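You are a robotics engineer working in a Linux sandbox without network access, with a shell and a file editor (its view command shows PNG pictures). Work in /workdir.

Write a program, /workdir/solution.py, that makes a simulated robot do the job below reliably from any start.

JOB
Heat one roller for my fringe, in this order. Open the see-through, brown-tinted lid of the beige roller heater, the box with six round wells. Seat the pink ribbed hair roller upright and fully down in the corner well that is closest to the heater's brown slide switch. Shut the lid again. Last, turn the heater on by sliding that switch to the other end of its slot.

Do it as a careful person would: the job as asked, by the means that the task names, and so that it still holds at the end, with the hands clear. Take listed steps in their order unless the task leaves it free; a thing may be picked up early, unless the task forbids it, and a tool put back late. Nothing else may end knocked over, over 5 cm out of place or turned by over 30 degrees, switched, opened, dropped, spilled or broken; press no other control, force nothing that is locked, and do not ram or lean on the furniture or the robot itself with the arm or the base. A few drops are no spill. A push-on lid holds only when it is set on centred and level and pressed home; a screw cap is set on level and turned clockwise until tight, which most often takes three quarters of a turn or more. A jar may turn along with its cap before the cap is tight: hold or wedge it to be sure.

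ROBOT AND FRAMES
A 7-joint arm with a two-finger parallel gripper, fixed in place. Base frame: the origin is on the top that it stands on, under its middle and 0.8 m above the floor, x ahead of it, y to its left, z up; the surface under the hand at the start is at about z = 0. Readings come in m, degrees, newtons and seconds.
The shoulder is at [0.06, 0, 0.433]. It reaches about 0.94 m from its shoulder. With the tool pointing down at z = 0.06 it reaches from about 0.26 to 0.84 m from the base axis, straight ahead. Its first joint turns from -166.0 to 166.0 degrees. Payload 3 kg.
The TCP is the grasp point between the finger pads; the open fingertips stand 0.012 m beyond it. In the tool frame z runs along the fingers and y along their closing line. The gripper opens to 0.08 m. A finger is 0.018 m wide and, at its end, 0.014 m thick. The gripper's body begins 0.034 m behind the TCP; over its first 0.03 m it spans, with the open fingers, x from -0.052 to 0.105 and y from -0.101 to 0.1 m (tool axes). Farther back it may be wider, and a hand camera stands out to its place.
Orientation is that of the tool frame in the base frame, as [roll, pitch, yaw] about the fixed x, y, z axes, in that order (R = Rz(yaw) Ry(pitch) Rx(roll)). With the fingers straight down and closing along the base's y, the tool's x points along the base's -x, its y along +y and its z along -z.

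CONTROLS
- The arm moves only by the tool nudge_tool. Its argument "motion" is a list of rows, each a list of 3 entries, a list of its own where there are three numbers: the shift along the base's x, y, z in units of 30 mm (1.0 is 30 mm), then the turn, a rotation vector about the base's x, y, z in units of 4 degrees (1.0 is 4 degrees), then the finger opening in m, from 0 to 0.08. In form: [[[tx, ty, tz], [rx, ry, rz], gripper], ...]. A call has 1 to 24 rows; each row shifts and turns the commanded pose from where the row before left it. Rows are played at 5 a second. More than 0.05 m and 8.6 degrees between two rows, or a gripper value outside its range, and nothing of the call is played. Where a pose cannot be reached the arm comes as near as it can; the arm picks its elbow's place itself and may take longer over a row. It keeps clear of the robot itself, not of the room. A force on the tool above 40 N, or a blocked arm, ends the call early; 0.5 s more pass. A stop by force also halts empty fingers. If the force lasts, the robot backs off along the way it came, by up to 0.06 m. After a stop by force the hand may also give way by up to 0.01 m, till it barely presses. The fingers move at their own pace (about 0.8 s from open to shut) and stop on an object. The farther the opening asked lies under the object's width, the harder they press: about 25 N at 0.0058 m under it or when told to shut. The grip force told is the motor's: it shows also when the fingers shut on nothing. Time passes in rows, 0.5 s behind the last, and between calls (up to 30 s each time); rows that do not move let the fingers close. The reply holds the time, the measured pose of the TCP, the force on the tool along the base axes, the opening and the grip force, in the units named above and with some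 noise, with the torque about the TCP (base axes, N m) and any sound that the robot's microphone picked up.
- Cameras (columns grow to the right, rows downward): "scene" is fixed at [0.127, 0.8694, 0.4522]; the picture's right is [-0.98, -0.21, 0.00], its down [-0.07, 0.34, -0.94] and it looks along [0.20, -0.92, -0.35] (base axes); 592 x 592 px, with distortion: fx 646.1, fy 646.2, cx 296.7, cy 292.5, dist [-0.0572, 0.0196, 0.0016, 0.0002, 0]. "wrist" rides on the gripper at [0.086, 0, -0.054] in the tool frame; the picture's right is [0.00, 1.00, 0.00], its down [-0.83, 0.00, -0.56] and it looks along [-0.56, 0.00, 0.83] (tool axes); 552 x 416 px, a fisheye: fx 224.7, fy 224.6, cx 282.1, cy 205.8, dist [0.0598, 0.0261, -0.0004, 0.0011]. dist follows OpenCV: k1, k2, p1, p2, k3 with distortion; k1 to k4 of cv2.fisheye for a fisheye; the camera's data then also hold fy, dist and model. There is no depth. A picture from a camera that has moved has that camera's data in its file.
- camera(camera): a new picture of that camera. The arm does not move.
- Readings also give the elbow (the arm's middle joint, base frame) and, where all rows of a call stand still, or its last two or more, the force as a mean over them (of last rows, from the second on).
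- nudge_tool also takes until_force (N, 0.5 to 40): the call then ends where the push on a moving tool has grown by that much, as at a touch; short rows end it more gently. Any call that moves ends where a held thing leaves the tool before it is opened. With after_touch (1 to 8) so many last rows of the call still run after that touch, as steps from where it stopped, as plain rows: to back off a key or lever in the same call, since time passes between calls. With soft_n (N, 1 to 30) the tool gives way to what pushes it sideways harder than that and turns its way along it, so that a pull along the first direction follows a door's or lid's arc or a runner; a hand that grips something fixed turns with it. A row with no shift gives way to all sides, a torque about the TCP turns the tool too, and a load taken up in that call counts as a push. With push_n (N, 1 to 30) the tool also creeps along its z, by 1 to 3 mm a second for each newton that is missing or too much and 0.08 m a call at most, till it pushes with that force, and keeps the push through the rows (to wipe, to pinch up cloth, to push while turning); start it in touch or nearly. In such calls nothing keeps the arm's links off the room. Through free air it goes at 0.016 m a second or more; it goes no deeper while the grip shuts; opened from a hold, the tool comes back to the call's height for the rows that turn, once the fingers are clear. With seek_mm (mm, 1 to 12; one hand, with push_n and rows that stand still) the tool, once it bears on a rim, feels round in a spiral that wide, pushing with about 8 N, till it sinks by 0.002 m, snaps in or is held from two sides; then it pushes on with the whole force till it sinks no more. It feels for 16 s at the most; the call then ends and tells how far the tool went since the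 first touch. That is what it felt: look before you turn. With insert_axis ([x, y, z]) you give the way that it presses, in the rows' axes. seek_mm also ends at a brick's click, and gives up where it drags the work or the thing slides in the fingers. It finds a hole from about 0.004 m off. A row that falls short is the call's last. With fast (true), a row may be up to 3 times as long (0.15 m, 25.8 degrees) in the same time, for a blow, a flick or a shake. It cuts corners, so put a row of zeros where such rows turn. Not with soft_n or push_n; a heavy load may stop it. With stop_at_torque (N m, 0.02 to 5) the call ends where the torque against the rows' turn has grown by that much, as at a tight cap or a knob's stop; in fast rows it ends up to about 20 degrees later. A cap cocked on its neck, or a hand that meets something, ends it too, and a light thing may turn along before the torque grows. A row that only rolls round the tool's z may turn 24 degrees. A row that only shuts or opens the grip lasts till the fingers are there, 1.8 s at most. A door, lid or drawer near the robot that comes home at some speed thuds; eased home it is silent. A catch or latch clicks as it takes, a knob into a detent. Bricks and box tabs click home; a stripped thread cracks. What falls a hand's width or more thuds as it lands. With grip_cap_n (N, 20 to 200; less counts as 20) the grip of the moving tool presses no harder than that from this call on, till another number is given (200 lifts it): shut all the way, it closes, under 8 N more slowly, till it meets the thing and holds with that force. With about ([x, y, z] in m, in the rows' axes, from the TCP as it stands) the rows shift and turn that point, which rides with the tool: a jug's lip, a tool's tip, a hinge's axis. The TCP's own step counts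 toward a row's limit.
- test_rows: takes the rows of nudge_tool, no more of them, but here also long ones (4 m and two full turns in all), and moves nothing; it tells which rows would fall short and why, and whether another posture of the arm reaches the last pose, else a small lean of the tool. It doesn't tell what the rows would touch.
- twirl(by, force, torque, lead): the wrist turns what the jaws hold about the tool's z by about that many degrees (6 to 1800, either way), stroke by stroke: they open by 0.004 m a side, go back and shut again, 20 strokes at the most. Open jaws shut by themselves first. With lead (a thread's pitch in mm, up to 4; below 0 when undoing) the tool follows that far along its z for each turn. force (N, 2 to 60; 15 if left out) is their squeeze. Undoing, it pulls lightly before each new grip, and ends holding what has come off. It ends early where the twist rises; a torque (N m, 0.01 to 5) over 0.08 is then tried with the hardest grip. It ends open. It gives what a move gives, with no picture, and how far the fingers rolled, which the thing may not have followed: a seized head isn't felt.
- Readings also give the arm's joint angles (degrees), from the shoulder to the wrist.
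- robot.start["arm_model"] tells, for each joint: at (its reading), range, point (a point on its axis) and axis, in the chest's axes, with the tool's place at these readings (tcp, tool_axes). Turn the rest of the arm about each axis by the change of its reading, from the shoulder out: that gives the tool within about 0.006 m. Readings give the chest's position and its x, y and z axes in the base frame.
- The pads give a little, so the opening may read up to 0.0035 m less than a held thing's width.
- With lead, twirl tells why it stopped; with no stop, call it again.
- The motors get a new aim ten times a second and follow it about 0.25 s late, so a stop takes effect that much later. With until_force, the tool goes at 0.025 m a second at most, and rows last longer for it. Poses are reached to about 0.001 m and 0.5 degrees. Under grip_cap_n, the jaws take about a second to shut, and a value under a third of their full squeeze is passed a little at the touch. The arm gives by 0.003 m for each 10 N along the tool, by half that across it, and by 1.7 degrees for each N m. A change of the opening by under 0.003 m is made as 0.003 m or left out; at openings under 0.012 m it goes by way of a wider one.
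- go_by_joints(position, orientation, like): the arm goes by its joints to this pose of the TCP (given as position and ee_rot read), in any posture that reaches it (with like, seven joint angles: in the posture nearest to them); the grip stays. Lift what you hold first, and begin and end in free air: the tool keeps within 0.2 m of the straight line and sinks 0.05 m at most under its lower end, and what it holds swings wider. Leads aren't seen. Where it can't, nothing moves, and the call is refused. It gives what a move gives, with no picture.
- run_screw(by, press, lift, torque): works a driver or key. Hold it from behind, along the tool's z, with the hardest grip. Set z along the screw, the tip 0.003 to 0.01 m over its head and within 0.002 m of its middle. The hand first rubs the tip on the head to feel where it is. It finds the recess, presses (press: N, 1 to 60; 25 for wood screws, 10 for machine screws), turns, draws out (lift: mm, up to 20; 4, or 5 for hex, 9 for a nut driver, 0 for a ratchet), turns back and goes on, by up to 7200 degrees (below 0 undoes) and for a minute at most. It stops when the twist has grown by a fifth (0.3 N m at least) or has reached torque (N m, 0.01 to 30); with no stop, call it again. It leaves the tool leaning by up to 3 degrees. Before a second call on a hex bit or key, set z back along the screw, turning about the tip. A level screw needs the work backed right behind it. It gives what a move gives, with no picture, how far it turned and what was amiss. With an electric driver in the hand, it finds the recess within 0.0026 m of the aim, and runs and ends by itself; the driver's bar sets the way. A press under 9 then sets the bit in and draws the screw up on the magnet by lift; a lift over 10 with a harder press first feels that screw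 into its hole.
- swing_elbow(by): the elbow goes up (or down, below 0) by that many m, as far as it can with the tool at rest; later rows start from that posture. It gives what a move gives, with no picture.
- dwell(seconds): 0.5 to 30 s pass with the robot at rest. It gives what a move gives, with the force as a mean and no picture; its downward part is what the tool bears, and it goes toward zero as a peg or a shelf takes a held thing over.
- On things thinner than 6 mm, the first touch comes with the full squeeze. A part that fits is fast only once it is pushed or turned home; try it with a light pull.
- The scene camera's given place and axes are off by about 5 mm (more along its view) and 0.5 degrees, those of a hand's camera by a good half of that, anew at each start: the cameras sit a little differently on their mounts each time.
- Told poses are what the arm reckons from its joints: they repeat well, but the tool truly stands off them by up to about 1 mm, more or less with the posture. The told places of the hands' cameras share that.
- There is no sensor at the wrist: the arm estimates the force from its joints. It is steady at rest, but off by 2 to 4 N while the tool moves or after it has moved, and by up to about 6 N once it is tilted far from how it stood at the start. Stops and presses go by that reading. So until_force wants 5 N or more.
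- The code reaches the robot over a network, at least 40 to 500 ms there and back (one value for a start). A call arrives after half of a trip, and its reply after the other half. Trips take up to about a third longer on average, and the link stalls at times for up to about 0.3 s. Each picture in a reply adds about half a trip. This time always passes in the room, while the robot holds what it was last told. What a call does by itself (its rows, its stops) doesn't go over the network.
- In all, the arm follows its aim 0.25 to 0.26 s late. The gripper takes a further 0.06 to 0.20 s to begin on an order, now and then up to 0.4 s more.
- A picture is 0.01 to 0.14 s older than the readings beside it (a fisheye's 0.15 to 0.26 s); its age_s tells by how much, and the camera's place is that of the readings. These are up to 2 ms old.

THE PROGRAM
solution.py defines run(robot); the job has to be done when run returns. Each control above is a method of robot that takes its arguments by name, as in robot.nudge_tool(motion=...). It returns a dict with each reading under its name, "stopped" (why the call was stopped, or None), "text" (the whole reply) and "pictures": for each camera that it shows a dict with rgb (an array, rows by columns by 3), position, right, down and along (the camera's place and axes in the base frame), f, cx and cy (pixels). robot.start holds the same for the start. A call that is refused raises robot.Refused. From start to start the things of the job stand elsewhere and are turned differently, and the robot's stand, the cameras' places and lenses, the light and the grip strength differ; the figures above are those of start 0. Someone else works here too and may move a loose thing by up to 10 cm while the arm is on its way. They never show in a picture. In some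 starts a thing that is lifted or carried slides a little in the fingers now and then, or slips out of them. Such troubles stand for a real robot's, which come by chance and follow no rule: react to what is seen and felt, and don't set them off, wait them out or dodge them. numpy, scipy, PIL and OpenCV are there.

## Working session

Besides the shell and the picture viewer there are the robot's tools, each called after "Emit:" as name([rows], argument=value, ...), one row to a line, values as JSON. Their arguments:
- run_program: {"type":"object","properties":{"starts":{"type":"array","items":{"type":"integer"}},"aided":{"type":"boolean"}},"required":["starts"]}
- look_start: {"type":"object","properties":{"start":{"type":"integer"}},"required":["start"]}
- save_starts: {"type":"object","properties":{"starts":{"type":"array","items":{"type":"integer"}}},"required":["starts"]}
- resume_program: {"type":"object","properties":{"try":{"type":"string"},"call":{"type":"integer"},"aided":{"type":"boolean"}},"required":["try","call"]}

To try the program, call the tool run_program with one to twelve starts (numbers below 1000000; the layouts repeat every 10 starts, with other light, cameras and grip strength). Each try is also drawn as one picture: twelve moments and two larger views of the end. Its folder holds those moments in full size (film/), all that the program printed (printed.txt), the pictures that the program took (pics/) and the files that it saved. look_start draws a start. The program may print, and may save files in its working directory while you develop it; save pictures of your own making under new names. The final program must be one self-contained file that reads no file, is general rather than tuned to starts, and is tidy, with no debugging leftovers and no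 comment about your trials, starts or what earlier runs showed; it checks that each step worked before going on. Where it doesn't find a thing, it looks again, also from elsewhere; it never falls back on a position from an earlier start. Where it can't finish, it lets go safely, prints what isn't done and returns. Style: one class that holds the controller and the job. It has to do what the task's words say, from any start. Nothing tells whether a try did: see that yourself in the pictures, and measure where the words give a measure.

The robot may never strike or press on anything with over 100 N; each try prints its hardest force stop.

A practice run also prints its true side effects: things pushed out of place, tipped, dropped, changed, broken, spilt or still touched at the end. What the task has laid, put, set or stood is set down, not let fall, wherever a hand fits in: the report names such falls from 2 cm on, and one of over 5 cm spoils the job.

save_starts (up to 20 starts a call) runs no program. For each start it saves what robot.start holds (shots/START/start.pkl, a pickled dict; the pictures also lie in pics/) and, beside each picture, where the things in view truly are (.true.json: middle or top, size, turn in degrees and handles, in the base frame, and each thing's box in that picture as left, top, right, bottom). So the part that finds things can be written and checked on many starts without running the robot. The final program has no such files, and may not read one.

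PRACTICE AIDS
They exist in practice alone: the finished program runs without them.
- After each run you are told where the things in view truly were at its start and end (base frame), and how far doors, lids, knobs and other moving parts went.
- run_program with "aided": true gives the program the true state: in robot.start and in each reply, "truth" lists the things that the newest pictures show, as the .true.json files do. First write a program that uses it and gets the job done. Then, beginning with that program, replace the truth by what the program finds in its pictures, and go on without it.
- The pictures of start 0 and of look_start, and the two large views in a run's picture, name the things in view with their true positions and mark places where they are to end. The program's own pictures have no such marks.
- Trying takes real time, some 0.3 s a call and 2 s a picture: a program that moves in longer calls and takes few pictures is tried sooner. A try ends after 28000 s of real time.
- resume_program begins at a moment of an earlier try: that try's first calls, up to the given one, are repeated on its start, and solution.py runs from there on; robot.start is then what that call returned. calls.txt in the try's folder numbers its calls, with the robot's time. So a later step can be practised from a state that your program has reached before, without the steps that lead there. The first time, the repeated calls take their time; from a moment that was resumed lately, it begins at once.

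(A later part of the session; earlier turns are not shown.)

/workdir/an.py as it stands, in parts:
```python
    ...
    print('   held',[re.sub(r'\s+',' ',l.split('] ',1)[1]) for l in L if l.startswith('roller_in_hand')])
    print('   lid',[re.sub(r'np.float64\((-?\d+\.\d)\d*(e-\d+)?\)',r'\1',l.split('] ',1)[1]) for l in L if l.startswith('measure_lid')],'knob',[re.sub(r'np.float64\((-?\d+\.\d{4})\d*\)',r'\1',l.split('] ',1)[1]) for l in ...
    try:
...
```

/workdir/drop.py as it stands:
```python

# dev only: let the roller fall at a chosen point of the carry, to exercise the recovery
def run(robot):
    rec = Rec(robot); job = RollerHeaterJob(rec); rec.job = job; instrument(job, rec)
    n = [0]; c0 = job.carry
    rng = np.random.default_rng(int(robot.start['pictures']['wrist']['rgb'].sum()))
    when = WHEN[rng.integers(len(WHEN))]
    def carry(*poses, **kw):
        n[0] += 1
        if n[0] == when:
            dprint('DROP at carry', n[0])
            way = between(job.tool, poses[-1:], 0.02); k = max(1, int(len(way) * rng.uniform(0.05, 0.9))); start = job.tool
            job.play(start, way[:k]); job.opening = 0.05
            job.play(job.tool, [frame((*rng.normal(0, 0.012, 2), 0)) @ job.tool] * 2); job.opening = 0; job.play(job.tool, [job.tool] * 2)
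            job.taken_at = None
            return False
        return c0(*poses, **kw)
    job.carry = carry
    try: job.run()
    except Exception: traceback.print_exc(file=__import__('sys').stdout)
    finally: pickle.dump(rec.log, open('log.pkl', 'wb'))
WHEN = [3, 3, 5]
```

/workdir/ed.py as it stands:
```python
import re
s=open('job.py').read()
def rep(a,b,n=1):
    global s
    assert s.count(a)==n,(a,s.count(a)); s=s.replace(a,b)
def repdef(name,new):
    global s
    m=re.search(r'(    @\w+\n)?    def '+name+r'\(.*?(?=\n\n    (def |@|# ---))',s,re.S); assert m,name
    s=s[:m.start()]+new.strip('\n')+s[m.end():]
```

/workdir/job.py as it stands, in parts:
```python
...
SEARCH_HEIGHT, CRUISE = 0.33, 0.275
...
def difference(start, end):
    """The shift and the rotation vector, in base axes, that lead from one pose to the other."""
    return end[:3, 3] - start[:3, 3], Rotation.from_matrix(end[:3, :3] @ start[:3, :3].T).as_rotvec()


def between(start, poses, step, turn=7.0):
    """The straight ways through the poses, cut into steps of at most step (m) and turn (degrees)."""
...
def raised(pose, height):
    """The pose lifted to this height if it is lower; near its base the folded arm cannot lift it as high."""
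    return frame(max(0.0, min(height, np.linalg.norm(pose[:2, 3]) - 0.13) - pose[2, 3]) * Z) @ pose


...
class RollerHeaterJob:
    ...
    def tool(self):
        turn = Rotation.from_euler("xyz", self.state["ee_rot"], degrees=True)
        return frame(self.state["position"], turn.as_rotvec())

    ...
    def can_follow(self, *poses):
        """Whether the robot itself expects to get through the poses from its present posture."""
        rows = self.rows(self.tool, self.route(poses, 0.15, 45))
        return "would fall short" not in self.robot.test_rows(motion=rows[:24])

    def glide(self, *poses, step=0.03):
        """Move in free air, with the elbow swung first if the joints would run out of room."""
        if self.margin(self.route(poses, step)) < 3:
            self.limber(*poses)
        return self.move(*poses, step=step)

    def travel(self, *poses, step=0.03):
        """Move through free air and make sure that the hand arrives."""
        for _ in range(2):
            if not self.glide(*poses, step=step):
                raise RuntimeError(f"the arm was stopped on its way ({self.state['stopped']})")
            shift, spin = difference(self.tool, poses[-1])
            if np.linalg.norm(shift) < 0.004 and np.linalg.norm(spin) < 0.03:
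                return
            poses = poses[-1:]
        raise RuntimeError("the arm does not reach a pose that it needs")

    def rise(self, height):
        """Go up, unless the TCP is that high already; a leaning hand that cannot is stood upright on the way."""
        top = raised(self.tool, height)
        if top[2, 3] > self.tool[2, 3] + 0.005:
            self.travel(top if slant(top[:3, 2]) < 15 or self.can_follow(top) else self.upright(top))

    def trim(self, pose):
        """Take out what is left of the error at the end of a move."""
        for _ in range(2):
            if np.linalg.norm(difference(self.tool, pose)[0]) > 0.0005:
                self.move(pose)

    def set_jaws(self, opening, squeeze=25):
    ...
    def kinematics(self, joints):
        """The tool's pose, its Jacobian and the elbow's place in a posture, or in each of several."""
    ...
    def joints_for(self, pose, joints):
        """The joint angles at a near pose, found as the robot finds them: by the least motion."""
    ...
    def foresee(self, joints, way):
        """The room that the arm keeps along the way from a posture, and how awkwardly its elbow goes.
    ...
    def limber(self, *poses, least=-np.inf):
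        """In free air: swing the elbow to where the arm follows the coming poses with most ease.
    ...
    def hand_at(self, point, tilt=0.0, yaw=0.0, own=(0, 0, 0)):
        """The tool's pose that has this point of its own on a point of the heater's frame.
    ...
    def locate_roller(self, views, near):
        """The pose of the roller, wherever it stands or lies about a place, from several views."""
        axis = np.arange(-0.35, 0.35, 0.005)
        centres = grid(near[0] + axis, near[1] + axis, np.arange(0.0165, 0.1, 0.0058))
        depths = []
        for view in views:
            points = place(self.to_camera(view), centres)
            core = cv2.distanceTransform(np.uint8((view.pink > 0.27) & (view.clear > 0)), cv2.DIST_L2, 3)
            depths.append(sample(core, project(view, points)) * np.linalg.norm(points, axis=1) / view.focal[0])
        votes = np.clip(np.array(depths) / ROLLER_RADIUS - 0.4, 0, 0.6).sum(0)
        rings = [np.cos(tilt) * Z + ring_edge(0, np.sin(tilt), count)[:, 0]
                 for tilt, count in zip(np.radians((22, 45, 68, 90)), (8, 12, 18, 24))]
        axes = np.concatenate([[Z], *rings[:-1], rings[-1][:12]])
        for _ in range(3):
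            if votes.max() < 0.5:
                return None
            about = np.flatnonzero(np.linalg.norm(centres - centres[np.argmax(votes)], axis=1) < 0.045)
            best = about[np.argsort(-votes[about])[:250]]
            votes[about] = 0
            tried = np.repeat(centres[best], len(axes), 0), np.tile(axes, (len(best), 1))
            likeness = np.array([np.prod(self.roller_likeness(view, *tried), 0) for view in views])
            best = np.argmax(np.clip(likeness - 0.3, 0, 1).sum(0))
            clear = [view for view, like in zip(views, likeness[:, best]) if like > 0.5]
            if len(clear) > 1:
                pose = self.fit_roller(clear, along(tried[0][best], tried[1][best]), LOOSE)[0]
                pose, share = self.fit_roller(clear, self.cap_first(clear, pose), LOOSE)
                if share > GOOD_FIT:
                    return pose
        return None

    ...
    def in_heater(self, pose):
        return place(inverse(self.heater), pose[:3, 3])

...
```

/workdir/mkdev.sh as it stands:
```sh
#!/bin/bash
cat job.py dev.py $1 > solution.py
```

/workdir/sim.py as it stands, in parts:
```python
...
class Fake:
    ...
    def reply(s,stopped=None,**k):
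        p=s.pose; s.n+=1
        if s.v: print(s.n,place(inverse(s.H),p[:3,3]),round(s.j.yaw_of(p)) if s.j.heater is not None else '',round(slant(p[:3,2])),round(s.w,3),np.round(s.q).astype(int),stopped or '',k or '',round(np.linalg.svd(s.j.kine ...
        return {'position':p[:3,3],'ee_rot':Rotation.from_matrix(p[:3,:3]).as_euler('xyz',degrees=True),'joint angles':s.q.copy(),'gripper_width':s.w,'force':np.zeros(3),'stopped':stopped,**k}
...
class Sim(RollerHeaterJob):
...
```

```bash
cd /workdir && cat > p5.py <<'E'
exec(open('ed.py').read())
rep('''        for _ in range(2):
            if not self.glide(*poses, step=step):
                raise RuntimeError(f"the arm was stopped on its way ({self.state['stopped']})")
            shift, spin = difference(self.tool, poses[-1])
            if np.linalg.norm(shift) < 0.004 and np.linalg.norm(spin) < 0.03:
                return
            poses = poses[-1:]
''','''        for _ in range(3):
            if not self.glide(*poses, step=step):
                raise RuntimeError(f"the arm was stopped on its way ({self.state['stopped']})")
            shift, spin = difference(self.tool, poses[-1])
            if np.linalg.norm(shift) < 0.004 and np.linalg.norm(spin) < 0.03:
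                return
            poses = poses[-1:]
            self.limber(*poses)
''')
open('job.py','w').write(s)
E
python p5.py; python sim.py 7 0 v | sed -n '69,84p;$p' | cut -c1-170
```

```text
68 [-0.029 -0.16   0.141] 0 0 0.032 [ 99  24 -32 146  44  18  72]   0.106 0.082
fall(-0.09,-0.15,0.00,69)
69 [ 0.001 -0.109  0.138] 0 13 0 [114  28 -47 153  31  15  84] left  0.095 0.082
70 [ 0.001 -0.109  0.138] 0 13 0 [129  39 -56 150  58  25  66]  {'like': 1} 0.114 0.082
71 [ 0.001 -0.109  0.248] 0 13 0.08 [158  31 -93 155  32  36  80]  {'short': 1} 0.096 0.082
72 [ 0.001 -0.109  0.248] 0 13 0.08 [158  31 -93 155  32  36  80]  {'short': 1} 0.096 0.082
73 [ 0.001 -0.109  0.248] 0 13 0.08 [158  31 -93 155  32  36  80]  {'short': 1} 0.096 0.082
Trouble: the arm does not reach a pose that it needs.
74 [ 0.001 -0.109  0.248] 0 13 0.08 [158  31 -93 155  32  36  80]   0.096 0.082
75 [ 0.001 -0.111  0.257] 0 13 0.08 [161  31 -97 155  30  38  82]  {'short': 1} 0.097 0.082
76 [ 0.001 -0.111  0.257] 0 13 0.08 [161  31 -97 155  30  38  82]  {'short': 1} 0.097 0.082
77 [ 0.001 -0.111  0.257] 0 13 0.08 [161  31 -97 155  30  38  82]  {'short': 1} 0.097 0.082
78 [ 0.001 -0.111  0.257] 0 13 0.08 [161  31 -97 155  30  38  82]  {'short': 1} 0.097 0.082
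The hand could not be drawn clear: the arm does not reach a pose that it needs.
79 [ 0.001 -0.111  0.257] 0 13 0.08 [161  31 -97 155  30  38  82]  {'short': 1} 0.097 0.082
80 [ 0.001 -0.111  0.257] 0 13 0.08 [161  31 -97 155  30  38  82]  {'short': 1} 0.097 0.082
7 start7 calls 94 swings 15 room -1 pick0@0 fall(-0.03,-0.22,0.00,356) pick45@-4 fall(-0.09,-0.15,0.00,69) !LIMIT70 ...FAIL 5s
```

```bash
cd /workdir && cat > t21.py <<'E'
from sim import *
r=Fake(7,False); j=Sim(r); r.j=j; r.pose=j.tool; j.heater=r.H
for q in ([158,31,-93,155,32,36,80.],[114,28,-47,153,31,15,84.]):
    r.q=np.array(q); r.pose=j.kinematics(r.q)[0]; j.state=r.reply()
    print('elbow',j.kinematics(r.q)[2])
    for sense in (1,-1):
        joints=r.q; pose,J,e=j.kinematics(joints); h=np.linalg.svd(J)[2][-1]*sense
        for i in range(26):
            f=np.linalg.svd(J)[2][-1]; h=f*np.sign(f@h); joints=j.joints_for(pose,joints+8*h); _,J,e=j.kinematics(joints)
            if i%2==0: print(sense,np.round(joints).astype(int),e,np.round(j.foresee(joints,between(pose,[raised(pose,CRUISE)],0.02)),0))
            if np.any(joints>j.joint_range[:,1]+10): break
E
python t21.py
```

```text
elbow [-0.057  0.136  0.706]
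1 [159  28 -95 155  26  34  84] [-0.041  0.128  0.716] [-2. 18.]
1 [161  21 -99 156  15  32  92] [-0.011  0.111  0.732] [-6. 20.]
1 [ 165   16 -104  157    5   31  100] [0.016 0.095 0.742] [-11.  21.]
1 [ 171   12 -112  157   -5   31  106] [0.04  0.081 0.749] [-16.  23.]
-1 [157  35 -92 154  37  38  76] [-0.073  0.145  0.694] [ 0. 29.]
-1 [157  43 -90 153  47  43  69] [-0.106  0.161  0.664] [ 3. 41.]
-1 [156  53 -89 152  56  50  63] [-0.138  0.176  0.624] [ 4. 54.]
-1 [156  63 -89 151  64  59  59] [-0.165  0.189  0.576] [ 5. 64.]
-1 [156  74 -89 150  71  68  55] [-0.184  0.198  0.521] [ 7. 67.]
-1 [156  85 -90 150  76  77  53] [-0.194  0.203  0.462] [ 3. 64.]
-1 [156  96 -91 149  82  87  51] [-0.193  0.204  0.401] [-9. 62.]
-1 [156 107 -92 149  87  97  50] [-0.182  0.2    0.342] [-21.  62.]
elbow [0.035 0.206 0.686]
1 [111  26 -45 153  25  14  88] [0.045 0.201 0.69 ] [-8. 20.]
1 [106  24 -42 154  14  13  97] [0.064 0.192 0.697] [-14.  22.]
1 [100  22 -39 155   2  12 105] [0.082 0.183 0.703] [-16.   9.]
1 [ 93  20 -35 154  -9  13 113] [0.099 0.174 0.707] [-9.  5.]
1 [ 85  19 -30 154 -19  13 121] [0.115 0.165 0.71 ] [-6.  1.]
1 [ 76  17 -23 153 -28  15 127] [0.131 0.155 0.712] [-7.  0.]
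-1 [117  30 -49 152  37  16  80] [0.023 0.21  0.68 ] [-3. 19.]
-1 [123  34 -52 151  47  20  72] [-0.003  0.219  0.667] [-0. 22.]
-1 [129  40 -57 150  57  25  66] [-0.034  0.228  0.647] [ 2. 32.]
-1 [134  47 -61 149  66  31  60] [-0.068  0.235  0.62 ] [ 3. 43.]
-1 [140  55 -65 148  74  39  56] [-0.105  0.238  0.584] [ 5. 53.]
-1 [144  65 -68 147  80  48  54] [-0.138  0.237  0.54 ] [ 6. 63.]
-1 [148  75 -71 147  86  58  53] [-0.165  0.23   0.488] [ 7. 66.]
-1 [152  86 -72 147  91  68  53] [-0.183  0.219  0.432] [-2. 63.]
-1 [155  96 -74 147  96  78  53] [-0.19   0.202  0.375] [-14.  63.]
-1 [159 107 -74 147 101  88  55] [-0.186  0.182  0.318] [-25.  70.]
```

```bash
cd /workdir && cp job_v10.py job.py && cat > p5.py <<'E'
exec(open('ed.py').read())
repdef('rise','''
    def rise(self, height):
        """Go up, unless the TCP is that high already.

        Where the arm cannot go straight up, the hand stands upright and eases its wrist on the way, off the wall.
        """
        top = raised(self.tool, height)
        if top[2, 3] > self.tool[2, 3] + 0.005:
            if self.heater is not None and not self.can_follow(top):
                top = self.hand_at(np.minimum(self.in_heater(top), (np.inf, 0, np.inf)), yaw=self.easy_yaw / 2)
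            self.travel(top)
''')
open('job.py','w').write(s)
E
python p5.py; python sim.py 7 0 v | sed -n '69,76p;$p' | cut -c1-170; cp job.py job_v11.py; ./mkdev.sh drop.py; sed -i 's/^WHEN = .*/WHEN = [3, 3, 5]/' solution.py; (python sim.py 200 400 > sim_v11.txt &) 
```

```text
68 [-0.029 -0.16   0.141] 0 0 0.032 [ 99  24 -32 146  44  18  72]   0.106 0.082
fall(-0.09,-0.15,0.00,69)
69 [ 0.001 -0.109  0.138] 0 13 0 [114  28 -47 153  31  15  84] left  0.095 0.082
70 [ 0.001 -0.109  0.138] 0 13 0 [129  39 -56 150  58  25  66]  {'like': 1} 0.114 0.082
71 [ 0.001 -0.109  0.138] 0 13 0 [114  28 -47 153  31  15  84]  {'like': 1} 0.095 0.082
72 [ 0.001 -0.109  0.138] 0 13 0 [ 92  20 -34 154  -9  13 113]  {'like': 1} 0.118 0.082
73 [ 0.001 -0.109  0.275] 38 0 0.08 [ 88 -13 -38 157 -15  34  69]   0.127 0.082
74 [ 0.001 -0.109  0.275] 38 0 0.08 [ 63 -11 -11 158  -4  33  62]  {'like': 1} 0.19 0.082
7 start7 calls 148 swings 21 room 6 pick0@0 fall(-0.03,-0.22,0.00,356) pick45@-4 fall(-0.09,-0.15,0.00,69) pick90@69 pick45@30 ...FAIL 10s
```

Emit:
run_program(starts=[42,43,45,47,52,53,55,57], aided=true)

```text
start 42: the program ran to its end; ended at 342 s after 240 calls; force stops 1, the hardest at 40 N; side effects: none; picture: runs/019_start42/film.png
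truly, at the start (base frame, m): roller heater lid middle [0.39, 0.218, 0.097], turned to -0.0 degrees (shut 0.0, open 100.0); pink hair roller middle [0.295, 0.383, 0.035], turned -81.0 degrees; front right roller well top [0.325, 0.196, 0.03], turned -135.0 degrees; roller heater switch middle [0.291, 0.241, 0.062], slid to 0.0 (shut 0.0, open 0.018); hot roller heater plug middle [0.51, 0.056, 0.24], turned -135.0 degrees; small spray bottle trigger middle [0.292, -0.053, 0.18], turned to -0.0 degrees (shut 0.0, open 20.0); toothbrush charger plug middle [0.544, 0.089, 0.24], turned -135.0 degrees; small spray bottle middle [0.279, -0.081, 0.112], turned -115.0 degrees; hot roller heater cord middle [0.386, 0.074, 0.031]
truly, at the end (base frame, m): roller heater lid middle [0.39, 0.218, 0.097], turned to -0.0 degrees (shut 0.0, open 100.0); pink hair roller middle [0.325, 0.195, 0.065], turned 61.0 degrees; front right roller well top [0.324, 0.195, 0.03], turned -135.0 degrees; roller heater switch middle [0.278, 0.227, 0.062], slid to 0.018 (shut 0.0, open 0.018); hot roller heater middle [0.376, 0.231, 0.028], turned -135.0 degrees; toothbrush head middle [0.473, 0.454, 0.193], turned -135.0 degrees; hand mirror middle [0.171, 0.253, 0.006], turned -93.0 degrees; toothbrush button middle [0.463, 0.463, 0.104], slid to -0.0 (shut 0.0, open 0.002); hot roller heater cord middle [0.386, 0.074, 0.031]; electric toothbrush middle [0.474, 0.453, 0.084], turned -135.0 degrees; hot roller heater plug middle [0.51, 0.056, 0.24], turned -135.0 degrees; lid middle [0.389, 0.495, 0.048], turned -125.0 degrees; toothbrush charger plug middle [0.544, 0.089, 0.24], turned -135.0 degrees; body butter jar middle [0.389, 0.495, 0.025], turned -125.0 degrees; toothbrush charger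 cord middle [0.629, 0.304, 0.025]; small spray bottle middle [0.279, -0.081, 0.112], turned -115.0 degrees
truly, parts that move: roller heater lid turns from 0 (shut) to 100 (open) degrees: -0 at the start, -0 to 100 on the way, -0 at the end; roller heater switch slides from 0 (shut) to 18 (open) mm: 0 at the start, 0 to 18 on the way, 18 at the end; small spray bottle trigger turns from 0 (shut) to 20 (open) degrees: -0 at the start, -0 to -0 on the way, -0 at the end; toothbrush button slides from 0 (shut) to 2 (open) mm: -0 at the start, -0 to -0 on the way, -0 at the end; cleaner start key slides from 0 (shut) to 2 (open) mm: -0 at the start, -0 to -0 on the way, -0 at the end; jewelry cleaner lid turns from 0 (shut) to 104 (open) degrees: -0 at the start, -0 to -0 on the way, -0 at the end
Done: the roller is in its well, the lid is shut and the heater is on.

start 43: the program ran to its end; ended at 436 s after 247 calls; force stops 0; side effects: none; picture: runs/019_start43/film.png
truly, at the start (base frame, m): roller heater lid middle [0.39, 0.218, 0.097], turned to -0.0 degrees (shut 0.0, open 100.0); pink hair roller middle [0.327, 0.448, 0.035], turned 111.0 degrees; front right roller well top [0.325, 0.196, 0.03], turned -135.0 degrees; roller heater switch middle [0.291, 0.241, 0.062], slid to 0.0 (shut 0.0, open 0.018); toothbrush head middle [0.473, 0.454, 0.193], turned -135.0 degrees; toothbrush charger plug middle [0.544, 0.089, 0.24], turned -135.0 degrees; hot roller heater plug middle [0.51, 0.056, 0.24], turned -135.0 degrees; toothbrush button middle [0.463, 0.463, 0.104], slid to -0.0 (shut 0.0, open 0.002); hot roller heater middle [0.376, 0.232, 0.028], turned -135.0 degrees; electric toothbrush middle [0.474, 0.453, 0.084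], turned -135.0 degrees; lid middle [0.389, 0.495, 0.048], turned -125.0 degrees; small spray bottle trigger middle [0.292, -0.053, 0.18], turned to -0.0 degrees (shut 0.0, open 20.0); hot roller heater cord middle [0.386, 0.074, 0.031]; body butter jar middle [0.389, 0.495, 0.025], turned -125.0 degrees; hand mirror middle [0.171, 0.253, 0.006], turned -93.0 degrees; toothbrush charger cord middle [0.629, 0.304, 0.025]
truly, at the end (base frame, m): roller heater lid middle [0.389, 0.218, 0.097], turned to -0.0 degrees (shut 0.0, open 100.0); pink hair roller middle [0.324, 0.195, 0.065], turned -119.0 degrees; roller heater switch middle [0.277, 0.228, 0.062], slid to 0.018 (shut 0.0, open 0.018); hot roller heater middle [0.376, 0.231, 0.028], turned -135.0 degrees; toothbrush head middle [0.473, 0.454, 0.193], turned -135.0 degrees; hand mirror middle [0.171, 0.253, 0.006], turned -93.0 degrees; toothbrush button middle [0.463, 0.463, 0.104], slid to -0.0 (shut 0.0, open 0.002); hot roller heater cord middle [0.386, 0.074, 0.031]; electric toothbrush middle [0.474, 0.453, 0.084], turned -135.0 degrees; lid middle [0.389, 0.495, 0.048], turned -125.0 degrees; hot roller heater plug middle [0.51, 0.056, 0.24], turned -135.0 degrees; toothbrush charger plug middle [0.544, 0.089, 0.24], turned -135.0 degrees; body butter jar middle [0.389, 0.495, 0.025], turned -125.0 degrees; small spray bottle trigger middle [0.292, -0.053, 0.18], turned to -0.0 degrees (shut 0.0, open 20.0); toothbrush charger cord middle [0.629, 0.304, 0.025]; small spray bottle middle [0.279, -0.081, 0.112], turned -115.0 degrees
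truly, parts that move: roller heater lid turns from 0 (shut) to 100 (open) degrees: -0 at the start, -0 to 100 on the way, -0 at the end; roller heater switch slides from 0 (shut) to 18 (open) mm: 0 at the start, 0 to 18 on the way, 18 at the end; toothbrush button slides from 0 (shut) to 2 (open) mm: -0 at the start, -0 to -0 on the way, -0 at the end; small spray bottle trigger turns from 0 (shut) to 20 (open) degrees: -0 at the start, -0 to -0 on the way, -0 at the end; cleaner start key slides from 0 (shut) to 2 (open) mm: -0 at the start, -0 to -0 on the way, -0 at the end; jewelry cleaner lid turns from 0 (shut) to 104 (open) degrees: -0 at the start, -0 to -0 on the way, -0 at the end
Done: the roller is in its well, the lid is shut and the heater is on.

start 45: the program ran to its end; ended at 335 s after 238 calls; force stops 0; side effects: none; picture: runs/019_start45/film.png
truly, at the start (base frame, m): roller heater lid middle [0.39, 0.218, 0.097], turned to -0.0 degrees (shut 0.0, open 100.0); pink hair roller middle [0.34, 0.569, 0.035], turned 61.0 degrees; front right roller well top [0.325, 0.196, 0.03], turned -135.0 degrees; roller heater switch middle [0.291, 0.241, 0.062], slid to 0.0 (shut 0.0, open 0.018); small spray bottle trigger middle [0.292, -0.053, 0.18], turned to -0.0 degrees (shut 0.0, open 20.0); hot roller heater plug middle [0.51, 0.056, 0.24], turned -135.0 degrees; toothbrush charger plug middle [0.544, 0.089, 0.24], turned -135.0 degrees; small spray bottle middle [0.279, -0.081, 0.112], turned -115.0 degrees; hot roller heater cord middle [0.386, 0.074, 0.031]
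truly, at the end (base frame, m): roller heater lid middle [0.39, 0.218, 0.097], turned to -0.0 degrees (shut 0.0, open 100.0); pink hair roller middle [0.326, 0.196, 0.065], turned -120.0 degrees; front right roller well top [0.325, 0.196, 0.03], turned -135.0 degrees; roller heater switch middle [0.278, 0.228, 0.062], slid to 0.018 (shut 0.0, open 0.018); hot roller heater middle [0.377, 0.231, 0.028], turned -135.0 degrees; toothbrush head middle [0.473, 0.454, 0.193], turned -135.0 degrees; hand mirror middle [0.171, 0.253, 0.006], turned -93.0 degrees; toothbrush button middle [0.463, 0.463, 0.104], slid to -0.0 (shut 0.0, open 0.002); hot roller heater cord middle [0.386, 0.074, 0.031]; electric toothbrush middle [0.474, 0.453, 0.084], turned -135.0 degrees; lid middle [0.389, 0.495, 0.048], turned -125.0 degrees; hot roller heater plug middle [0.51, 0.056, 0.24], turned -135.0 degrees; toothbrush charger plug middle [0.544, 0.089, 0.24], turned -135.0 degrees; body butter jar middle [0.389, 0.495, 0.025], turned -125.0 degrees; small spray bottle trigger middle [0.292, -0.053, 0.18], turned to -0.0 degrees (shut 0.0, open 20.0); toothbrush charger cord middle [0.629, 0.304, 0.025]
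truly, parts that move: roller heater lid turns from 0 (shut) to 100 (open) degrees: -0 at the start, -0 to 100 on the way, -0 at the end; roller heater switch slides from 0 (shut) to 18 (open) mm: 0 at the start, 0 to 18 on the way, 18 at the end; small spray bottle trigger turns from 0 (shut) to 20 (open) degrees: -0 at the start, -0 to -0 on the way, -0 at the end; toothbrush button slides from 0 (shut) to 2 (open) mm: -0 at the start, -0 to -0 on the way, -0 at the end; cleaner start key slides from 0 (shut) to 2 (open) mm: -0 at the start, -0 to -0 on the way, -0 at the end; jewelry cleaner lid turns from 0 (shut) to 104 (open) degrees: -0 at the start, -0 to -0 on the way, -0 at the end
Done: the roller is in its well, the lid is shut and the heater is on.

start 47: the program ran to its end; ended at 297 s after 225 calls; force stops 0; side effects: none; picture: runs/019_start47/film.png
truly, at the start (base frame, m): roller heater lid middle [0.39, 0.218, 0.097], turned to -0.0 degrees (shut 0.0, open 100.0); pink hair roller middle [0.336, 0.559, 0.035], turned 37.0 degrees; front right roller well top [0.325, 0.196, 0.03], turned -135.0 degrees; roller heater switch middle [0.291, 0.241, 0.062], slid to 0.0 (shut 0.0, open 0.018); small spray bottle trigger middle [0.292, -0.053, 0.18], turned to -0.0 degrees (shut 0.0, open 20.0); hot roller heater plug middle [0.51, 0.056, 0.24], turned -135.0 degrees; toothbrush charger plug middle [0.544, 0.089, 0.24], turned -135.0 degrees; small spray bottle middle [0.279, -0.081, 0.112], turned -115.0 degrees; hot roller heater cord middle [0.386, 0.074, 0.031]; hot roller heater middle [0.376, 0.232, 0.028], turned -135.0 degrees
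truly, at the end (base frame, m): roller heater lid middle [0.388, 0.217, 0.097], turned to -0.0 degrees (shut 0.0, open 100.0); pink hair roller middle [0.324, 0.195, 0.065], turned 17.0 degrees; front right roller well top [0.323, 0.194, 0.03], turned -134.0 degrees; roller heater switch middle [0.276, 0.226, 0.062], slid to 0.018 (shut 0.0, open 0.018); hot roller heater middle [0.375, 0.23, 0.028], turned -134.0 degrees; toothbrush head middle [0.473, 0.454, 0.193], turned -135.0 degrees; hand mirror middle [0.171, 0.253, 0.006], turned -93.0 degrees; toothbrush button middle [0.463, 0.463, 0.104], slid to -0.0 (shut 0.0, open 0.002); hot roller heater cord middle [0.386, 0.074, 0.031]; electric toothbrush middle [0.474, 0.453, 0.084], turned -135.0 degrees; lid middle [0.389, 0.495, 0.048], turned -125.0 degrees; toothbrush charger plug middle [0.544, 0.089, 0.24], turned -135.0 degrees; body butter jar middle [0.389, 0.495, 0.025], turned -125.0 degrees; small spray bottle trigger middle [0.292, -0.053, 0.18], turned to -0.0 degrees (shut 0.0, open 20.0); toothbrush charger cord middle [0.629, 0.304, 0.025]; small spray bottle middle [0.279, -0.081, 0.112], turned -115.0 degrees
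truly, parts that move: roller heater lid turns from 0 (shut) to 100 (open) degrees: -0 at the start, -0 to 100 on the way, -0 at the end; roller heater switch slides from 0 (shut) to 18 (open) mm: 0 at the start, 0 to 18 on the way, 18 at the end; small spray bottle trigger turns from 0 (shut) to 20 (open) degrees: -0 at the start, -0 to -0 on the way, -0 at the end; toothbrush button slides from 0 (shut) to 2 (open) mm: -0 at the start, -0 to -0 on the way, -0 at the end; cleaner start key slides from 0 (shut) to 2 (open) mm: -0 at the start, -0 to -0 on the way, -0 at the end; jewelry cleaner lid turns from 0 (shut) to 104 (open) degrees: -0 at the start, -0 to -0 on the way, -0 at the end
Done: the roller is in its well, the lid is shut and the heater is on.

start 52: the program ran to its end; ended at 319 s after 197 calls; force stops 0; side effects: none; picture: runs/019_start52/film.png
truly, at the start (base frame, m): roller heater lid middle [0.39, 0.218, 0.097], turned to -0.0 degrees (shut 0.0, open 100.0); pink hair roller middle [0.295, 0.383, 0.035], turned -81.0 degrees; front right roller well top [0.325, 0.196, 0.03], turned -135.0 degrees; roller heater switch middle [0.291, 0.241, 0.062], slid to 0.0 (shut 0.0, open 0.018); small spray bottle trigger middle [0.292, -0.053, 0.18], turned to -0.0 degrees (shut 0.0, open 20.0); hot roller heater plug middle [0.51, 0.056, 0.24], turned -135.0 degrees; toothbrush charger plug middle [0.544, 0.089, 0.24], turned -135.0 degrees; small spray bottle middle [0.279, -0.081, 0.112], turned -115.0 degrees; hot roller heater cord middle [0.386, 0.074, 0.031]
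truly, at the end (base frame, m): roller heater lid middle [0.389, 0.218, 0.097], turned to -0.0 degrees (shut 0.0, open 100.0); pink hair roller middle [0.324, 0.195, 0.065], turned -90.0 degrees; front right roller well top [0.324, 0.195, 0.03], turned -135.0 degrees; roller heater switch middle [0.277, 0.228, 0.062], slid to 0.018 (shut 0.0, open 0.018); hot roller heater middle [0.376, 0.231, 0.028], turned -135.0 degrees; toothbrush head middle [0.473, 0.454, 0.193], turned -135.0 degrees; hand mirror middle [0.171, 0.253, 0.006], turned -93.0 degrees; toothbrush button middle [0.463, 0.463, 0.104], slid to -0.0 (shut 0.0, open 0.002); hot roller heater cord middle [0.386, 0.074, 0.031]; electric toothbrush middle [0.474, 0.453, 0.084], turned -135.0 degrees; lid middle [0.389, 0.495, 0.048], turned -125.0 degrees; hot roller heater plug middle [0.51, 0.056, 0.24], turned -135.0 degrees; toothbrush charger plug middle [0.544, 0.089, 0.24], turned -135.0 degrees; body butter jar middle [0.389, 0.495, 0.025], turned -125.0 degrees; small spray bottle trigger middle [0.292, -0.053, 0.18], turned to -0.0 degrees (shut 0.0, open 20.0); toothbrush charger cord middle [0.629, 0.304, 0.025]
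truly, parts that move: roller heater lid turns from 0 (shut) to 100 (open) degrees: -0 at the start, -0 to 100 on the way, -0 at the end; roller heater switch slides from 0 (shut) to 18 (open) mm: 0 at the start, 0 to 18 on the way, 18 at the end; small spray bottle trigger turns from 0 (shut) to 20 (open) degrees: -0 at the start, -0 to -0 on the way, -0 at the end; toothbrush button slides from 0 (shut) to 2 (open) mm: -0 at the start, -0 to -0 on the way, -0 at the end; jewelry cleaner lid turns from 0 (shut) to 104 (open) degrees: -0 at the start, -0 to -0 on the way, -0 at the end; cleaner start key slides from 0 (shut) to 2 (open) mm: -0 at the start, -0 to -0 on the way, -0 at the end
Done: the roller is in its well, the lid is shut and the heater is on.

start 53: the program ran to its end; ended at 400 s after 252 calls; force stops 0; side effects: none; picture: runs/019_start53/film.png
truly, at the start (base frame, m): roller heater lid middle [0.39, 0.218, 0.097], turned to -0.0 degrees (shut 0.0, open 100.0); pink hair roller middle [0.327, 0.448, 0.035], turned 111.0 degrees; roller heater switch middle [0.291, 0.241, 0.062], slid to 0.0 (shut 0.0, open 0.018); hot roller heater plug middle [0.51, 0.056, 0.24], turned -135.0 degrees; toothbrush charger plug middle [0.544, 0.089, 0.24], turned -135.0 degrees; small spray bottle trigger middle [0.292, -0.053, 0.18], turned to -0.0 degrees (shut 0.0, open 20.0); toothbrush head middle [0.473, 0.454, 0.193], turned -135.0 degrees; hot roller heater cord middle [0.386, 0.074, 0.031]; hot roller heater middle [0.376, 0.232, 0.028], turned -135.0 degrees; small spray bottle middle [0.279, -0.081, 0.112], turned -115.0 degrees
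truly, at the end (base frame, m): roller heater lid middle [0.389, 0.217, 0.097], turned to -0.0 degrees (shut 0.0, open 100.0); pink hair roller middle [0.323, 0.193, 0.065], turned 106.0 degrees; roller heater switch middle [0.277, 0.227, 0.062], slid to 0.018 (shut 0.0, open 0.018); hot roller heater middle [0.376, 0.231, 0.028], turned -135.0 degrees; toothbrush head middle [0.473, 0.454, 0.193], turned -135.0 degrees; hand mirror middle [0.171, 0.253, 0.006], turned -93.0 degrees; toothbrush button middle [0.463, 0.463, 0.104], slid to -0.0 (shut 0.0, open 0.002); hot roller heater cord middle [0.386, 0.074, 0.031]; electric toothbrush middle [0.474, 0.453, 0.084], turned -135.0 degrees; hot roller heater plug middle [0.51, 0.056, 0.24], turned -135.0 degrees; lid middle [0.389, 0.495, 0.048], turned -125.0 degrees; toothbrush charger plug middle [0.544, 0.089, 0.24], turned -135.0 degrees; body butter jar middle [0.389, 0.495, 0.025], turned -125.0 degrees; small spray bottle trigger middle [0.292, -0.053, 0.18], turned to -0.0 degrees (shut 0.0, open 20.0); toothbrush charger cord middle [0.629, 0.304, 0.025]; small spray bottle middle [0.279, -0.081, 0.112], turned -115.0 degrees
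truly, parts that move: roller heater lid turns from 0 (shut) to 100 (open) degrees: -0 at the start, -0 to 100 on the way, -0 at the end; roller heater switch slides from 0 (shut) to 18 (open) mm: 0 at the start, 0 to 18 on the way, 18 at the end; small spray bottle trigger turns from 0 (shut) to 20 (open) degrees: -0 at the start, -0 to -0 on the way, -0 at the end; toothbrush button slides from 0 (shut) to 2 (open) mm: -0 at the start, -0 to -0 on the way, -0 at the end; cleaner start key slides from 0 (shut) to 2 (open) mm: -0 at the start, -0 to -0 on the way, -0 at the end; jewelry cleaner lid turns from 0 (shut) to 104 (open) degrees: -0 at the start, -0 to -0 on the way, -0 at the end
Done: the roller is in its well, the lid is shut and the heater is on.

start 55: the program ran to its end; ended at 318 s after 234 calls; force stops 0; side effects: none; picture: runs/019_start55/film.png
truly, at the start (base frame, m): roller heater lid middle [0.39, 0.218, 0.097], turned to -0.0 degrees (shut 0.0, open 100.0); pink hair roller middle [0.34, 0.569, 0.035], turned 61.0 degrees; front right roller well top [0.325, 0.196, 0.03], turned -135.0 degrees; roller heater switch middle [0.291, 0.241, 0.062], slid to 0.0 (shut 0.0, open 0.018); toothbrush charger plug middle [0.544, 0.089, 0.24], turned -135.0 degrees; hot roller heater plug middle [0.51, 0.056, 0.24], turned -135.0 degrees; small spray bottle trigger middle [0.292, -0.053, 0.18], turned to -0.0 degrees (shut 0.0, open 20.0); toothbrush head middle [0.473, 0.454, 0.193], turned -135.0 degrees; hot roller heater cord middle [0.386, 0.074, 0.031]; hot roller heater middle [0.376, 0.232, 0.028], turned -135.0 degrees; toothbrush charger cord middle [0.629, 0.304, 0.025]; toothbrush button middle [0.463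, 0.463, 0.104], slid to -0.0 (shut 0.0, open 0.002)
truly, at the end (base frame, m): roller heater lid middle [0.389, 0.218, 0.097], turned to -0.0 degrees (shut 0.0, open 100.0); pink hair roller middle [0.323, 0.194, 0.065], turned 41.0 degrees; roller heater switch middle [0.277, 0.227, 0.062], slid to 0.018 (shut 0.0, open 0.018); hot roller heater middle [0.375, 0.231, 0.028], turned -134.0 degrees; toothbrush head middle [0.473, 0.454, 0.193], turned -135.0 degrees; hand mirror middle [0.171, 0.253, 0.006], turned -93.0 degrees; toothbrush button middle [0.463, 0.463, 0.104], slid to -0.0 (shut 0.0, open 0.002); hot roller heater cord middle [0.386, 0.074, 0.031]; electric toothbrush middle [0.474, 0.453, 0.084], turned -135.0 degrees; hot roller heater plug middle [0.51, 0.056, 0.24], turned -135.0 degrees; lid middle [0.389, 0.495, 0.048], turned -125.0 degrees; toothbrush charger plug middle [0.544, 0.089, 0.24], turned -135.0 degrees; body butter jar middle [0.389, 0.495, 0.025], turned -125.0 degrees; small spray bottle trigger middle [0.292, -0.053, 0.18], turned to -0.0 degrees (shut 0.0, open 20.0); toothbrush charger cord middle [0.629, 0.304, 0.025]; small spray bottle middle [0.279, -0.081, 0.112], turned -115.0 degrees
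truly, parts that move: roller heater lid turns from 0 (shut) to 100 (open) degrees: -0 at the start, -0 to 100 on the way, -0 at the end; roller heater switch slides from 0 (shut) to 18 (open) mm: 0 at the start, 0 to 18 on the way, 18 at the end; small spray bottle trigger turns from 0 (shut) to 20 (open) degrees: -0 at the start, -0 to -0 on the way, -0 at the end; toothbrush button slides from 0 (shut) to 2 (open) mm: -0 at the start, -0 to -0 on the way, -0 at the end; cleaner start key slides from 0 (shut) to 2 (open) mm: -0 at the start, -0 to -0 on the way, -0 at the end; jewelry cleaner lid turns from 0 (shut) to 104 (open) degrees: -0 at the start, -0 to -0 on the way, -0 at the end
Done: the roller is in its well, the lid is shut and the heater is on.

start 57: the program ran to its end; ended at 271 s after 184 calls; force stops 0; side effects: none; picture: runs/019_start57/film.png
truly, at the start (base frame, m): roller heater lid middle [0.39, 0.218, 0.097], turned to -0.0 degrees (shut 0.0, open 100.0); pink hair roller middle [0.336, 0.559, 0.035], turned 37.0 degrees; front right roller well top [0.325, 0.196, 0.03], turned -135.0 degrees; roller heater switch middle [0.291, 0.241, 0.062], slid to 0.0 (shut 0.0, open 0.018); toothbrush head middle [0.473, 0.454, 0.193], turned -135.0 degrees; toothbrush charger plug middle [0.544, 0.089, 0.24], turned -135.0 degrees; hot roller heater plug middle [0.51, 0.055, 0.24], turned -135.0 degrees; toothbrush button middle [0.463, 0.463, 0.104], slid to -0.0 (shut 0.0, open 0.002); electric toothbrush middle [0.474, 0.453, 0.084], turned -135.0 degrees; hot roller heater middle [0.377, 0.232, 0.028], turned -135.0 degrees; lid middle [0.389, 0.495, 0.048], turned -125.0 degrees; body butter jar middle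 [0.389, 0.495, 0.025], turned -125.0 degrees; toothbrush charger cord middle [0.63, 0.304, 0.025]
truly, at the end (base frame, m): roller heater lid middle [0.39, 0.218, 0.097], turned to -0.0 degrees (shut 0.0, open 100.0); pink hair roller middle [0.325, 0.195, 0.065], turned 6.0 degrees; front right roller well top [0.325, 0.195, 0.03], turned -134.0 degrees; roller heater switch middle [0.278, 0.227, 0.062], slid to 0.018 (shut 0.0, open 0.018); hot roller heater middle [0.376, 0.231, 0.028], turned -134.0 degrees; toothbrush head middle [0.473, 0.454, 0.193], turned -135.0 degrees; hand mirror middle [0.171, 0.253, 0.006], turned -93.0 degrees; toothbrush button middle [0.463, 0.463, 0.104], slid to -0.0 (shut 0.0, open 0.002); hot roller heater cord middle [0.386, 0.074, 0.031]; electric toothbrush middle [0.474, 0.453, 0.084], turned -135.0 degrees; lid middle [0.389, 0.495, 0.048], turned -125.0 degrees; hot roller heater plug middle [0.51, 0.055, 0.24], turned -135.0 degrees; toothbrush charger plug middle [0.544, 0.089, 0.24], turned -135.0 degrees; body butter jar middle [0.389, 0.495, 0.025], turned -125.0 degrees; small spray bottle trigger middle [0.292, -0.054, 0.18], turned to -0.0 degrees (shut 0.0, open 20.0); toothbrush charger cord middle [0.63, 0.304, 0.025]
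truly, parts that move: roller heater lid turns from 0 (shut) to 100 (open) degrees: -0 at the start, -0 to 100 on the way, -0 at the end; roller heater switch slides from 0 (shut) to 18 (open) mm: 0 at the start, 0 to 18 on the way, 18 at the end; toothbrush button slides from 0 (shut) to 2 (open) mm: -0 at the start, -0 to -0 on the way, -0 at the end; small spray bottle trigger turns from 0 (shut) to 20 (open) degrees: -0 at the start, -0 to -0 on the way, -0 at the end; cleaner start key slides from 0 (shut) to 2 (open) mm: -0 at the start, -0 to -0 on the way, -0 at the end; jewelry cleaner lid turns from 0 (shut) to 104 (open) degrees: -0 at the start, -0 to -0 on the way, -0 at the end
Done: the roller is in its well, the lid is shut and the heater is on.
```

```bash
cd /workdir; for d in runs/019_*; do echo "== $d: short $(grep -c 'out of reach' $d/trace.txt) canfollowFalse $(grep -c 'can_follow.*False' $d/trace.txt) lowm $(grep -c LOWM $d/trace.txt) refused $(grep -c REFUSED $d/trace.txt)"; grep -E 'DROP|choose_grip|lay_down' $d/trace.txt | sed 's/np.float64//g' | cut -c1-70 | tr '\n' '|'; echo; done; grep -n -B8 -A8 -E "above|40 N|blocked" runs/019_start42/trace.txt | cut -c1-260 | head -50; cut -c1-200 sim_v11.txt
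```

```text
== runs/019_start42: short 0 canfollowFalse 0 lowm 0 refused 0
choose_grip [0.1s] ((29.99999999999997), 0, 0.060399999999999995, (0.0|DROP at carry 5|choose_grip [0.3s] ((166.98762516152834), 0, 0.060399999999999995, (0.|choose_grip [0.2s] ((167.0115419039561), 25, 0.060399999999999995, (0.|lay_down [1.2s] [-0.03 -0.21]|choose_grip [0.1s] ((31.409393844538243), 45, 0.060399999999999995, (0|
== runs/019_start43: short 0 canfollowFalse 0 lowm 0 refused 0
choose_grip [0.2s] ((224.99999999999994), 0, 0.060399999999999995, (0.|DROP at carry 5|choose_grip [0.1s] ((1.4210854715202004e-14), 0, 0.060399999999999995,|choose_grip [0.2s] ((157.43253676204847), 25, 0.060399999999999995, (0|lay_down [1.7s] [-0.09 -0.3 ]|choose_grip [0.2s] ((0.49266782913139195), 45, 0.060399999999999995, (|
== runs/019_start45: short 0 canfollowFalse 0 lowm 0 refused 0
choose_grip [0.1s] ((-1.4210854715202004e-14), 0, 0.060399999999999995|DROP at carry 5|choose_grip [0.3s] ((184.6790273764524), 0, 0.060399999999999995, (0.1|lay_down [1.3s] [-0.06 -0.24]|choose_grip [0.2s] ((30.66701563888182), 45, 0.060399999999999995, (0.|
== runs/019_start47: short 0 canfollowFalse 0 lowm 0 refused 0
choose_grip [0.1s] ((-15.000000000000014), 0, 0.060399999999999995, (0|choose_grip [0.1s] ((29.99999999999997), 0, 0.060399999999999995, (0.0|DROP at carry 3|choose_grip [0.0s] ((29.99999999999997), 0, 0.060399999999999995, (0.0|
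== runs/019_start52: short 0 canfollowFalse 0 lowm 0 refused 0
choose_grip [0.1s] ((29.999999999999957), 0, 0.060399999999999995, (0.|DROP at carry 3|choose_grip [0.2s] ((-2.842170943040401e-14), 0, 0.060399999999999995,|choose_grip [0.1s] ((-2.842170943040401e-14), 0, 0.060399999999999995,|
== runs/019_start53: short 0 canfollowFalse 0 lowm 0 refused 0
choose_grip [0.4s] ((225.0), 0, 0.060399999999999995, (0.0283511979608|DROP at carry 5|choose_grip [0.1s] ((139.572429634387), 0, 0.060399999999999995, (0.00|lay_down [1.4s] [-0.03 -0.21]|choose_grip [0.2s] ((140.27746957844516), 0, 0.060399999999999995, (0.|lay_down [1.7s] [-0.03 -0.21]|choose_grip [0.1s] ((30.50354788715515), 45, 0.060399999999999995, (0.|
== runs/019_start55: short 0 canfollowFalse 0 lowm 0 refused 0
choose_grip [0.2s] ((-1.4210854715202004e-14), 0, 0.060399999999999995|DROP at carry 5|choose_grip [0.1s] ((131.5696191907134), 0, 0.060399999999999995, (0.0|lay_down [1.2s] [-0.06 -0.24]|choose_grip [0.1s] ((30.28037990513384), 45, 0.060399999999999995, (0.|
== runs/019_start57: short 0 canfollowFalse 0 lowm 0 refused 0
choose_grip [0.2s] ((0.0), 0, 0.060399999999999995, (0.005186683839880|DROP at carry 3|choose_grip [0.1s] ((29.999999999999986), 0, 0.060399999999999995, (0.|
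110-  #96 136s [ 0.0145 -0.1373  0.1956] F [ 1. -1.  1.] w 0.06 0 q [ 55   3   2 160   0  18 -66] 100.0 0.0   
111-  #97 138s [ 0.0145 -0.1374  0.0881] F [ 2. -0.  1.] w 0.06 0 q [ 56  26   0 154  -3   0 -63] 100.0 0.0   
112-fit_roller [0.1s] ('c [0.2574 0.331  0.0168] ax [-0.49   0.693 -0.529] errH [ 1.  -6.8 -0.2] tilt 90', 0.63)
113-  #100 140s [ 0.0158 -0.1421  0.091 ] F [ 0.  1. -1.] w 0.06 0 q [ 56  26   0 155  -3   0 -63] 100.0 0.0   
114-  #101 141s [ 0.0157 -0.1421  0.0911] F [ 0.  1. -1.] w 0.06 0 q [ 56  26   0 155  -3   0 -63] 100.0 0.0   
115-  #102 145s [ 0.0149 -0.1424  0.0371] F [2. 1. 0.] w 0.06 0 q [ 58  37  -1 150  -3  -7 -62] 100.0 0.0 {'until_force': 7}  
116-  #103 145s [ 0.0159 -0.1428  0.0363] F [ 0. -1.  1.] w 0.06 0 q [ 57  37  -1 150  -4  -7 -62] 100.0 0.0   
117-  #104 146s [ 0.015  -0.1421  0.0362] F [ 1. -1. -1.] w 0.06 0 q [ 57  37  -1 150  -4  -7 -62] 100.0 0.0   
118:  #105 148s [ 0.0135 -0.1415  0.0448] F [ 2. -0.  1.] w 0.0 28 q [ 58  36  -1 151  -4  -7 -62] 100.0 0.0 {'grip_cap_n': 40} {'stops so far': '1, the hardest at 40 N', 'stopped in row 1': 'the force on the tool passed its limit at 40 N (the readings are fro
119:  #106 149s [ 0.0133 -0.1415  0.0443] F [ 1. -1.  1.] w 0.049 0 q [ 58  36  -1 150  -4  -7 -62] 100.0 0.0 {'grip_cap_n': 25} {'stops so far': '1, the hardest at 40 N'} 
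120:  #107 151s [ 0.0133 -0.1418  0.0899] F [ 1. -0. -2.] w 0.049 0 q [ 57  26  -1 154  -4  -1 -62] 100.0 0.0  {'stops so far': '1, the hardest at 40 N'} 
121-pick_roller [0.6s] None
122-limber [0.1s] True
123-can_follow [0.0s] True
124:  #109 153s [ 0.0139 -0.1425  0.2746] F [ 1. -2. -3.] w 0.0798 0 q [ 53 -12   5 159   2  32 -66] 100.0 0.0  {'stops so far': '1, the hardest at 40 N'} 
125-limber [0.1s] True
126:  #110 158s [ 0.0109 -0.0596  0.2742] F [ 1. -1. -1.] w 0.0798 0 q [ 32 -13  13 160   6  33  48] 100.0 0.0  {'stops so far': '1, the hardest at 40 N'} 
127-limber [0.0s] True
128:  #113 161s [-0.0885 -0.1505  0.2743] F [ 1. -0.  0.] w 0.0798 0 q [ 35   4  20 140  -2  36  64] 100.0 0.0  {'stops so far': '1, the hardest at 40 N'} 
129-limber [0.0s] True
130:  #116 164s [ 0.0237 -0.1634  0.2749] F [-1. -1. -2.] w 0.0798 0 q [ 40 -14  23 160  10  33  61] 100.0 0.0  {'stops so far': '1, the hardest at 40 N'} 
131-limber [0.0s] True
132:  #119 167s [ 0.0129 -0.2309  0.2751] F [1. 2. 0.] w 0.0798 0 q [ 42  -8  29 154   7  34  71] 100.0 0.0  {'stops so far': '1, the hardest at 40 N'} 
133-fit_roller [0.4s] ('c [0.2615 0.3272 0.0141] ax [-0.534  0.845  0.023] errH [ 0.9 -1.2 -2.9] tilt 90', 0.99)
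134-fit_roller [0.4s] ('c [0.2615 0.3272 0.0141] ax [-0.534  0.845  0.023] errH [ 0.9 -1.2 -2.9] tilt 90', 0.99)
135-locate_roller [1.5s] c [0.2615 0.3272 0.0141] ax [-0.534  0.845  0.023]
136-map_heights [0.4s] 
137-limber [0.1s] True
138-can_follow [0.0s] True
139-choose_grip [0.2s] (np.float64(167.0115419039561), 25, 0.060399999999999995, np.float64(0.06825795483625276))
140:  #123 176s [ 0.0063 -0.1683  0.2754] F [ 2.  0. -0.] w 0.0603 0 q [ 48  -3  20 146 -24  54 -37] 100.0 0.0  {'stops so far': '1, the hardest at 40 N'} 
141:  #124 178s [ 0.0064 -0.1682  0.0776] F [2. 1. 1.] w 0.0603 0 q [ 53  31  10 139 -51  35 -11] 100.0 0.0  {'stops so far': '1, the hardest at 40 N'} 
142-fit_roller [0.1s] ('c [0.2615 0.3256 0.0152] ax [-0.53   0.848  0.005] errH [ 2.1 -0.1 -1.8] tilt 90', 0.97)
143:  #127 180s [ 0.009  -0.1673  0.0778] F [ 3. -1.  0.] w 0.0603 0 q [ 53  31  10 139 -51  35 -11] 100.0 0.0  {'stops so far': '1, the hardest at 40 N'} 
144:  #128 181s [ 0.0096 -0.1664  0.0789] F [ 1.  1. -0.] w 0.0603 0 q [ 53  30  10 140 -51  35 -12] 100.0 0.0  {'stops so far': '1, the hardest at 40 N'} 
145:  #129 184s [ 0.0094 -0.1661  0.0247] F [1. 1. 1.] w 0.0603 0 q [ 56  40   6 134 -56  31  -6] 100.0 0.0 {'until_force': 7} {'stops so far': '1, the hardest at 40 N'} 
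146:  #130 185s [ 0.0088 -0.1673  0.0236] F [ 2. -0.  1.] w 0.0603 0 q [ 56  40   6 134 -56  31  -6] 100.0 0.0  {'stops so far': '1, the hardest at 40 N'} 
147:  #131 186s [ 0.0095 -0.1663  0.0237] F [ 1. -0.  0.] w 0.0603 0 q [ 56  40   6 134 -57  32  -6] 100.0 0.0  {'stops so far': '1, the hardest at 40 N'} 
148:  #132 188s [ 0.0095 -0.1663  0.0236] F [ 2. -0.  0.] w 0.031 36 q [ 56  40   6 134 -57  32  -6] 100.0 0.0 {'grip_cap_n': 40} {'stops so far': '1, the hardest at 40 N'} 
149:  #133 189s [ 0.01   -0.1664  0.0383] F [ 2.  1. -1.] w 0.031 36 q [ 55  38   7 136 -55  33  -8] 100.0 0.0  {'stops so far': '1, the hardest at 40 N'} 
150-pick_roller [0.5s] c [ 0.0122 -0.0002  0.015 ] ax [-0.902 -0.008 -0.432]
151:  #134 191s [ 0.0098 -0.1666  0.11  ] F [ 1. -0. -2.] w 0.031 36 q [ 51  25  12 142 -47  38 -16] 100.0 0.0  {'stops so far': '1, the hardest at 40 N'} 
152-limber [0.1s] True
153:  #135 193s [-0.0387 -0.1954  0.11  ] F [ 2.  1. -0.] w 0.031 36 q [ 52  30  14 132 -44  43 -19] 100.0 0.0  {'stops so far': '1, the hardest at 40 N'} 
154-limber [0.0s] True
155:  #136 197s [-0.0395 -0.1951  0.1102] F [ 1. -0. -2.] w 0.031 35 q [ 37  29  19 137  32  28  40] 100.0 0.0  {'stops so far': '1, the hardest at 40 N'} 
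156-limber [0.0s] True
157:  #137 199s [-0.0385 -0.195   0.0338] F [ 0. -1. -1.] w 0.031 36 q [ 37  43  19 132  32  20  35] 100.0 0.0  {'stops so far': '1, the hardest at 40 N'} 
158:  #138 201s [-0.039  -0.1944  0.0235] F [-1. -0. -0.] w 0.031 36 q [ 37  44  19 131  32  20  35] 100.0 0.0 {'until_force': 7} {'stops so far': '1, the hardest at 40 N', 'stopped in row 7': "the force on the tool changed by as much as was asked; the command
159:  #139 202s [-0.0393 -0.1951  0.0233] F [-0. -1.  0.] w 0.031 36 q [ 37  44  19 131  32  20  35] 100.0 0.0 {'until_force': 7} {'stops so far': '1, the hardest at 40 N', 'stopped in row 2': "the force on the tool changed by as much as was asked; the command
```

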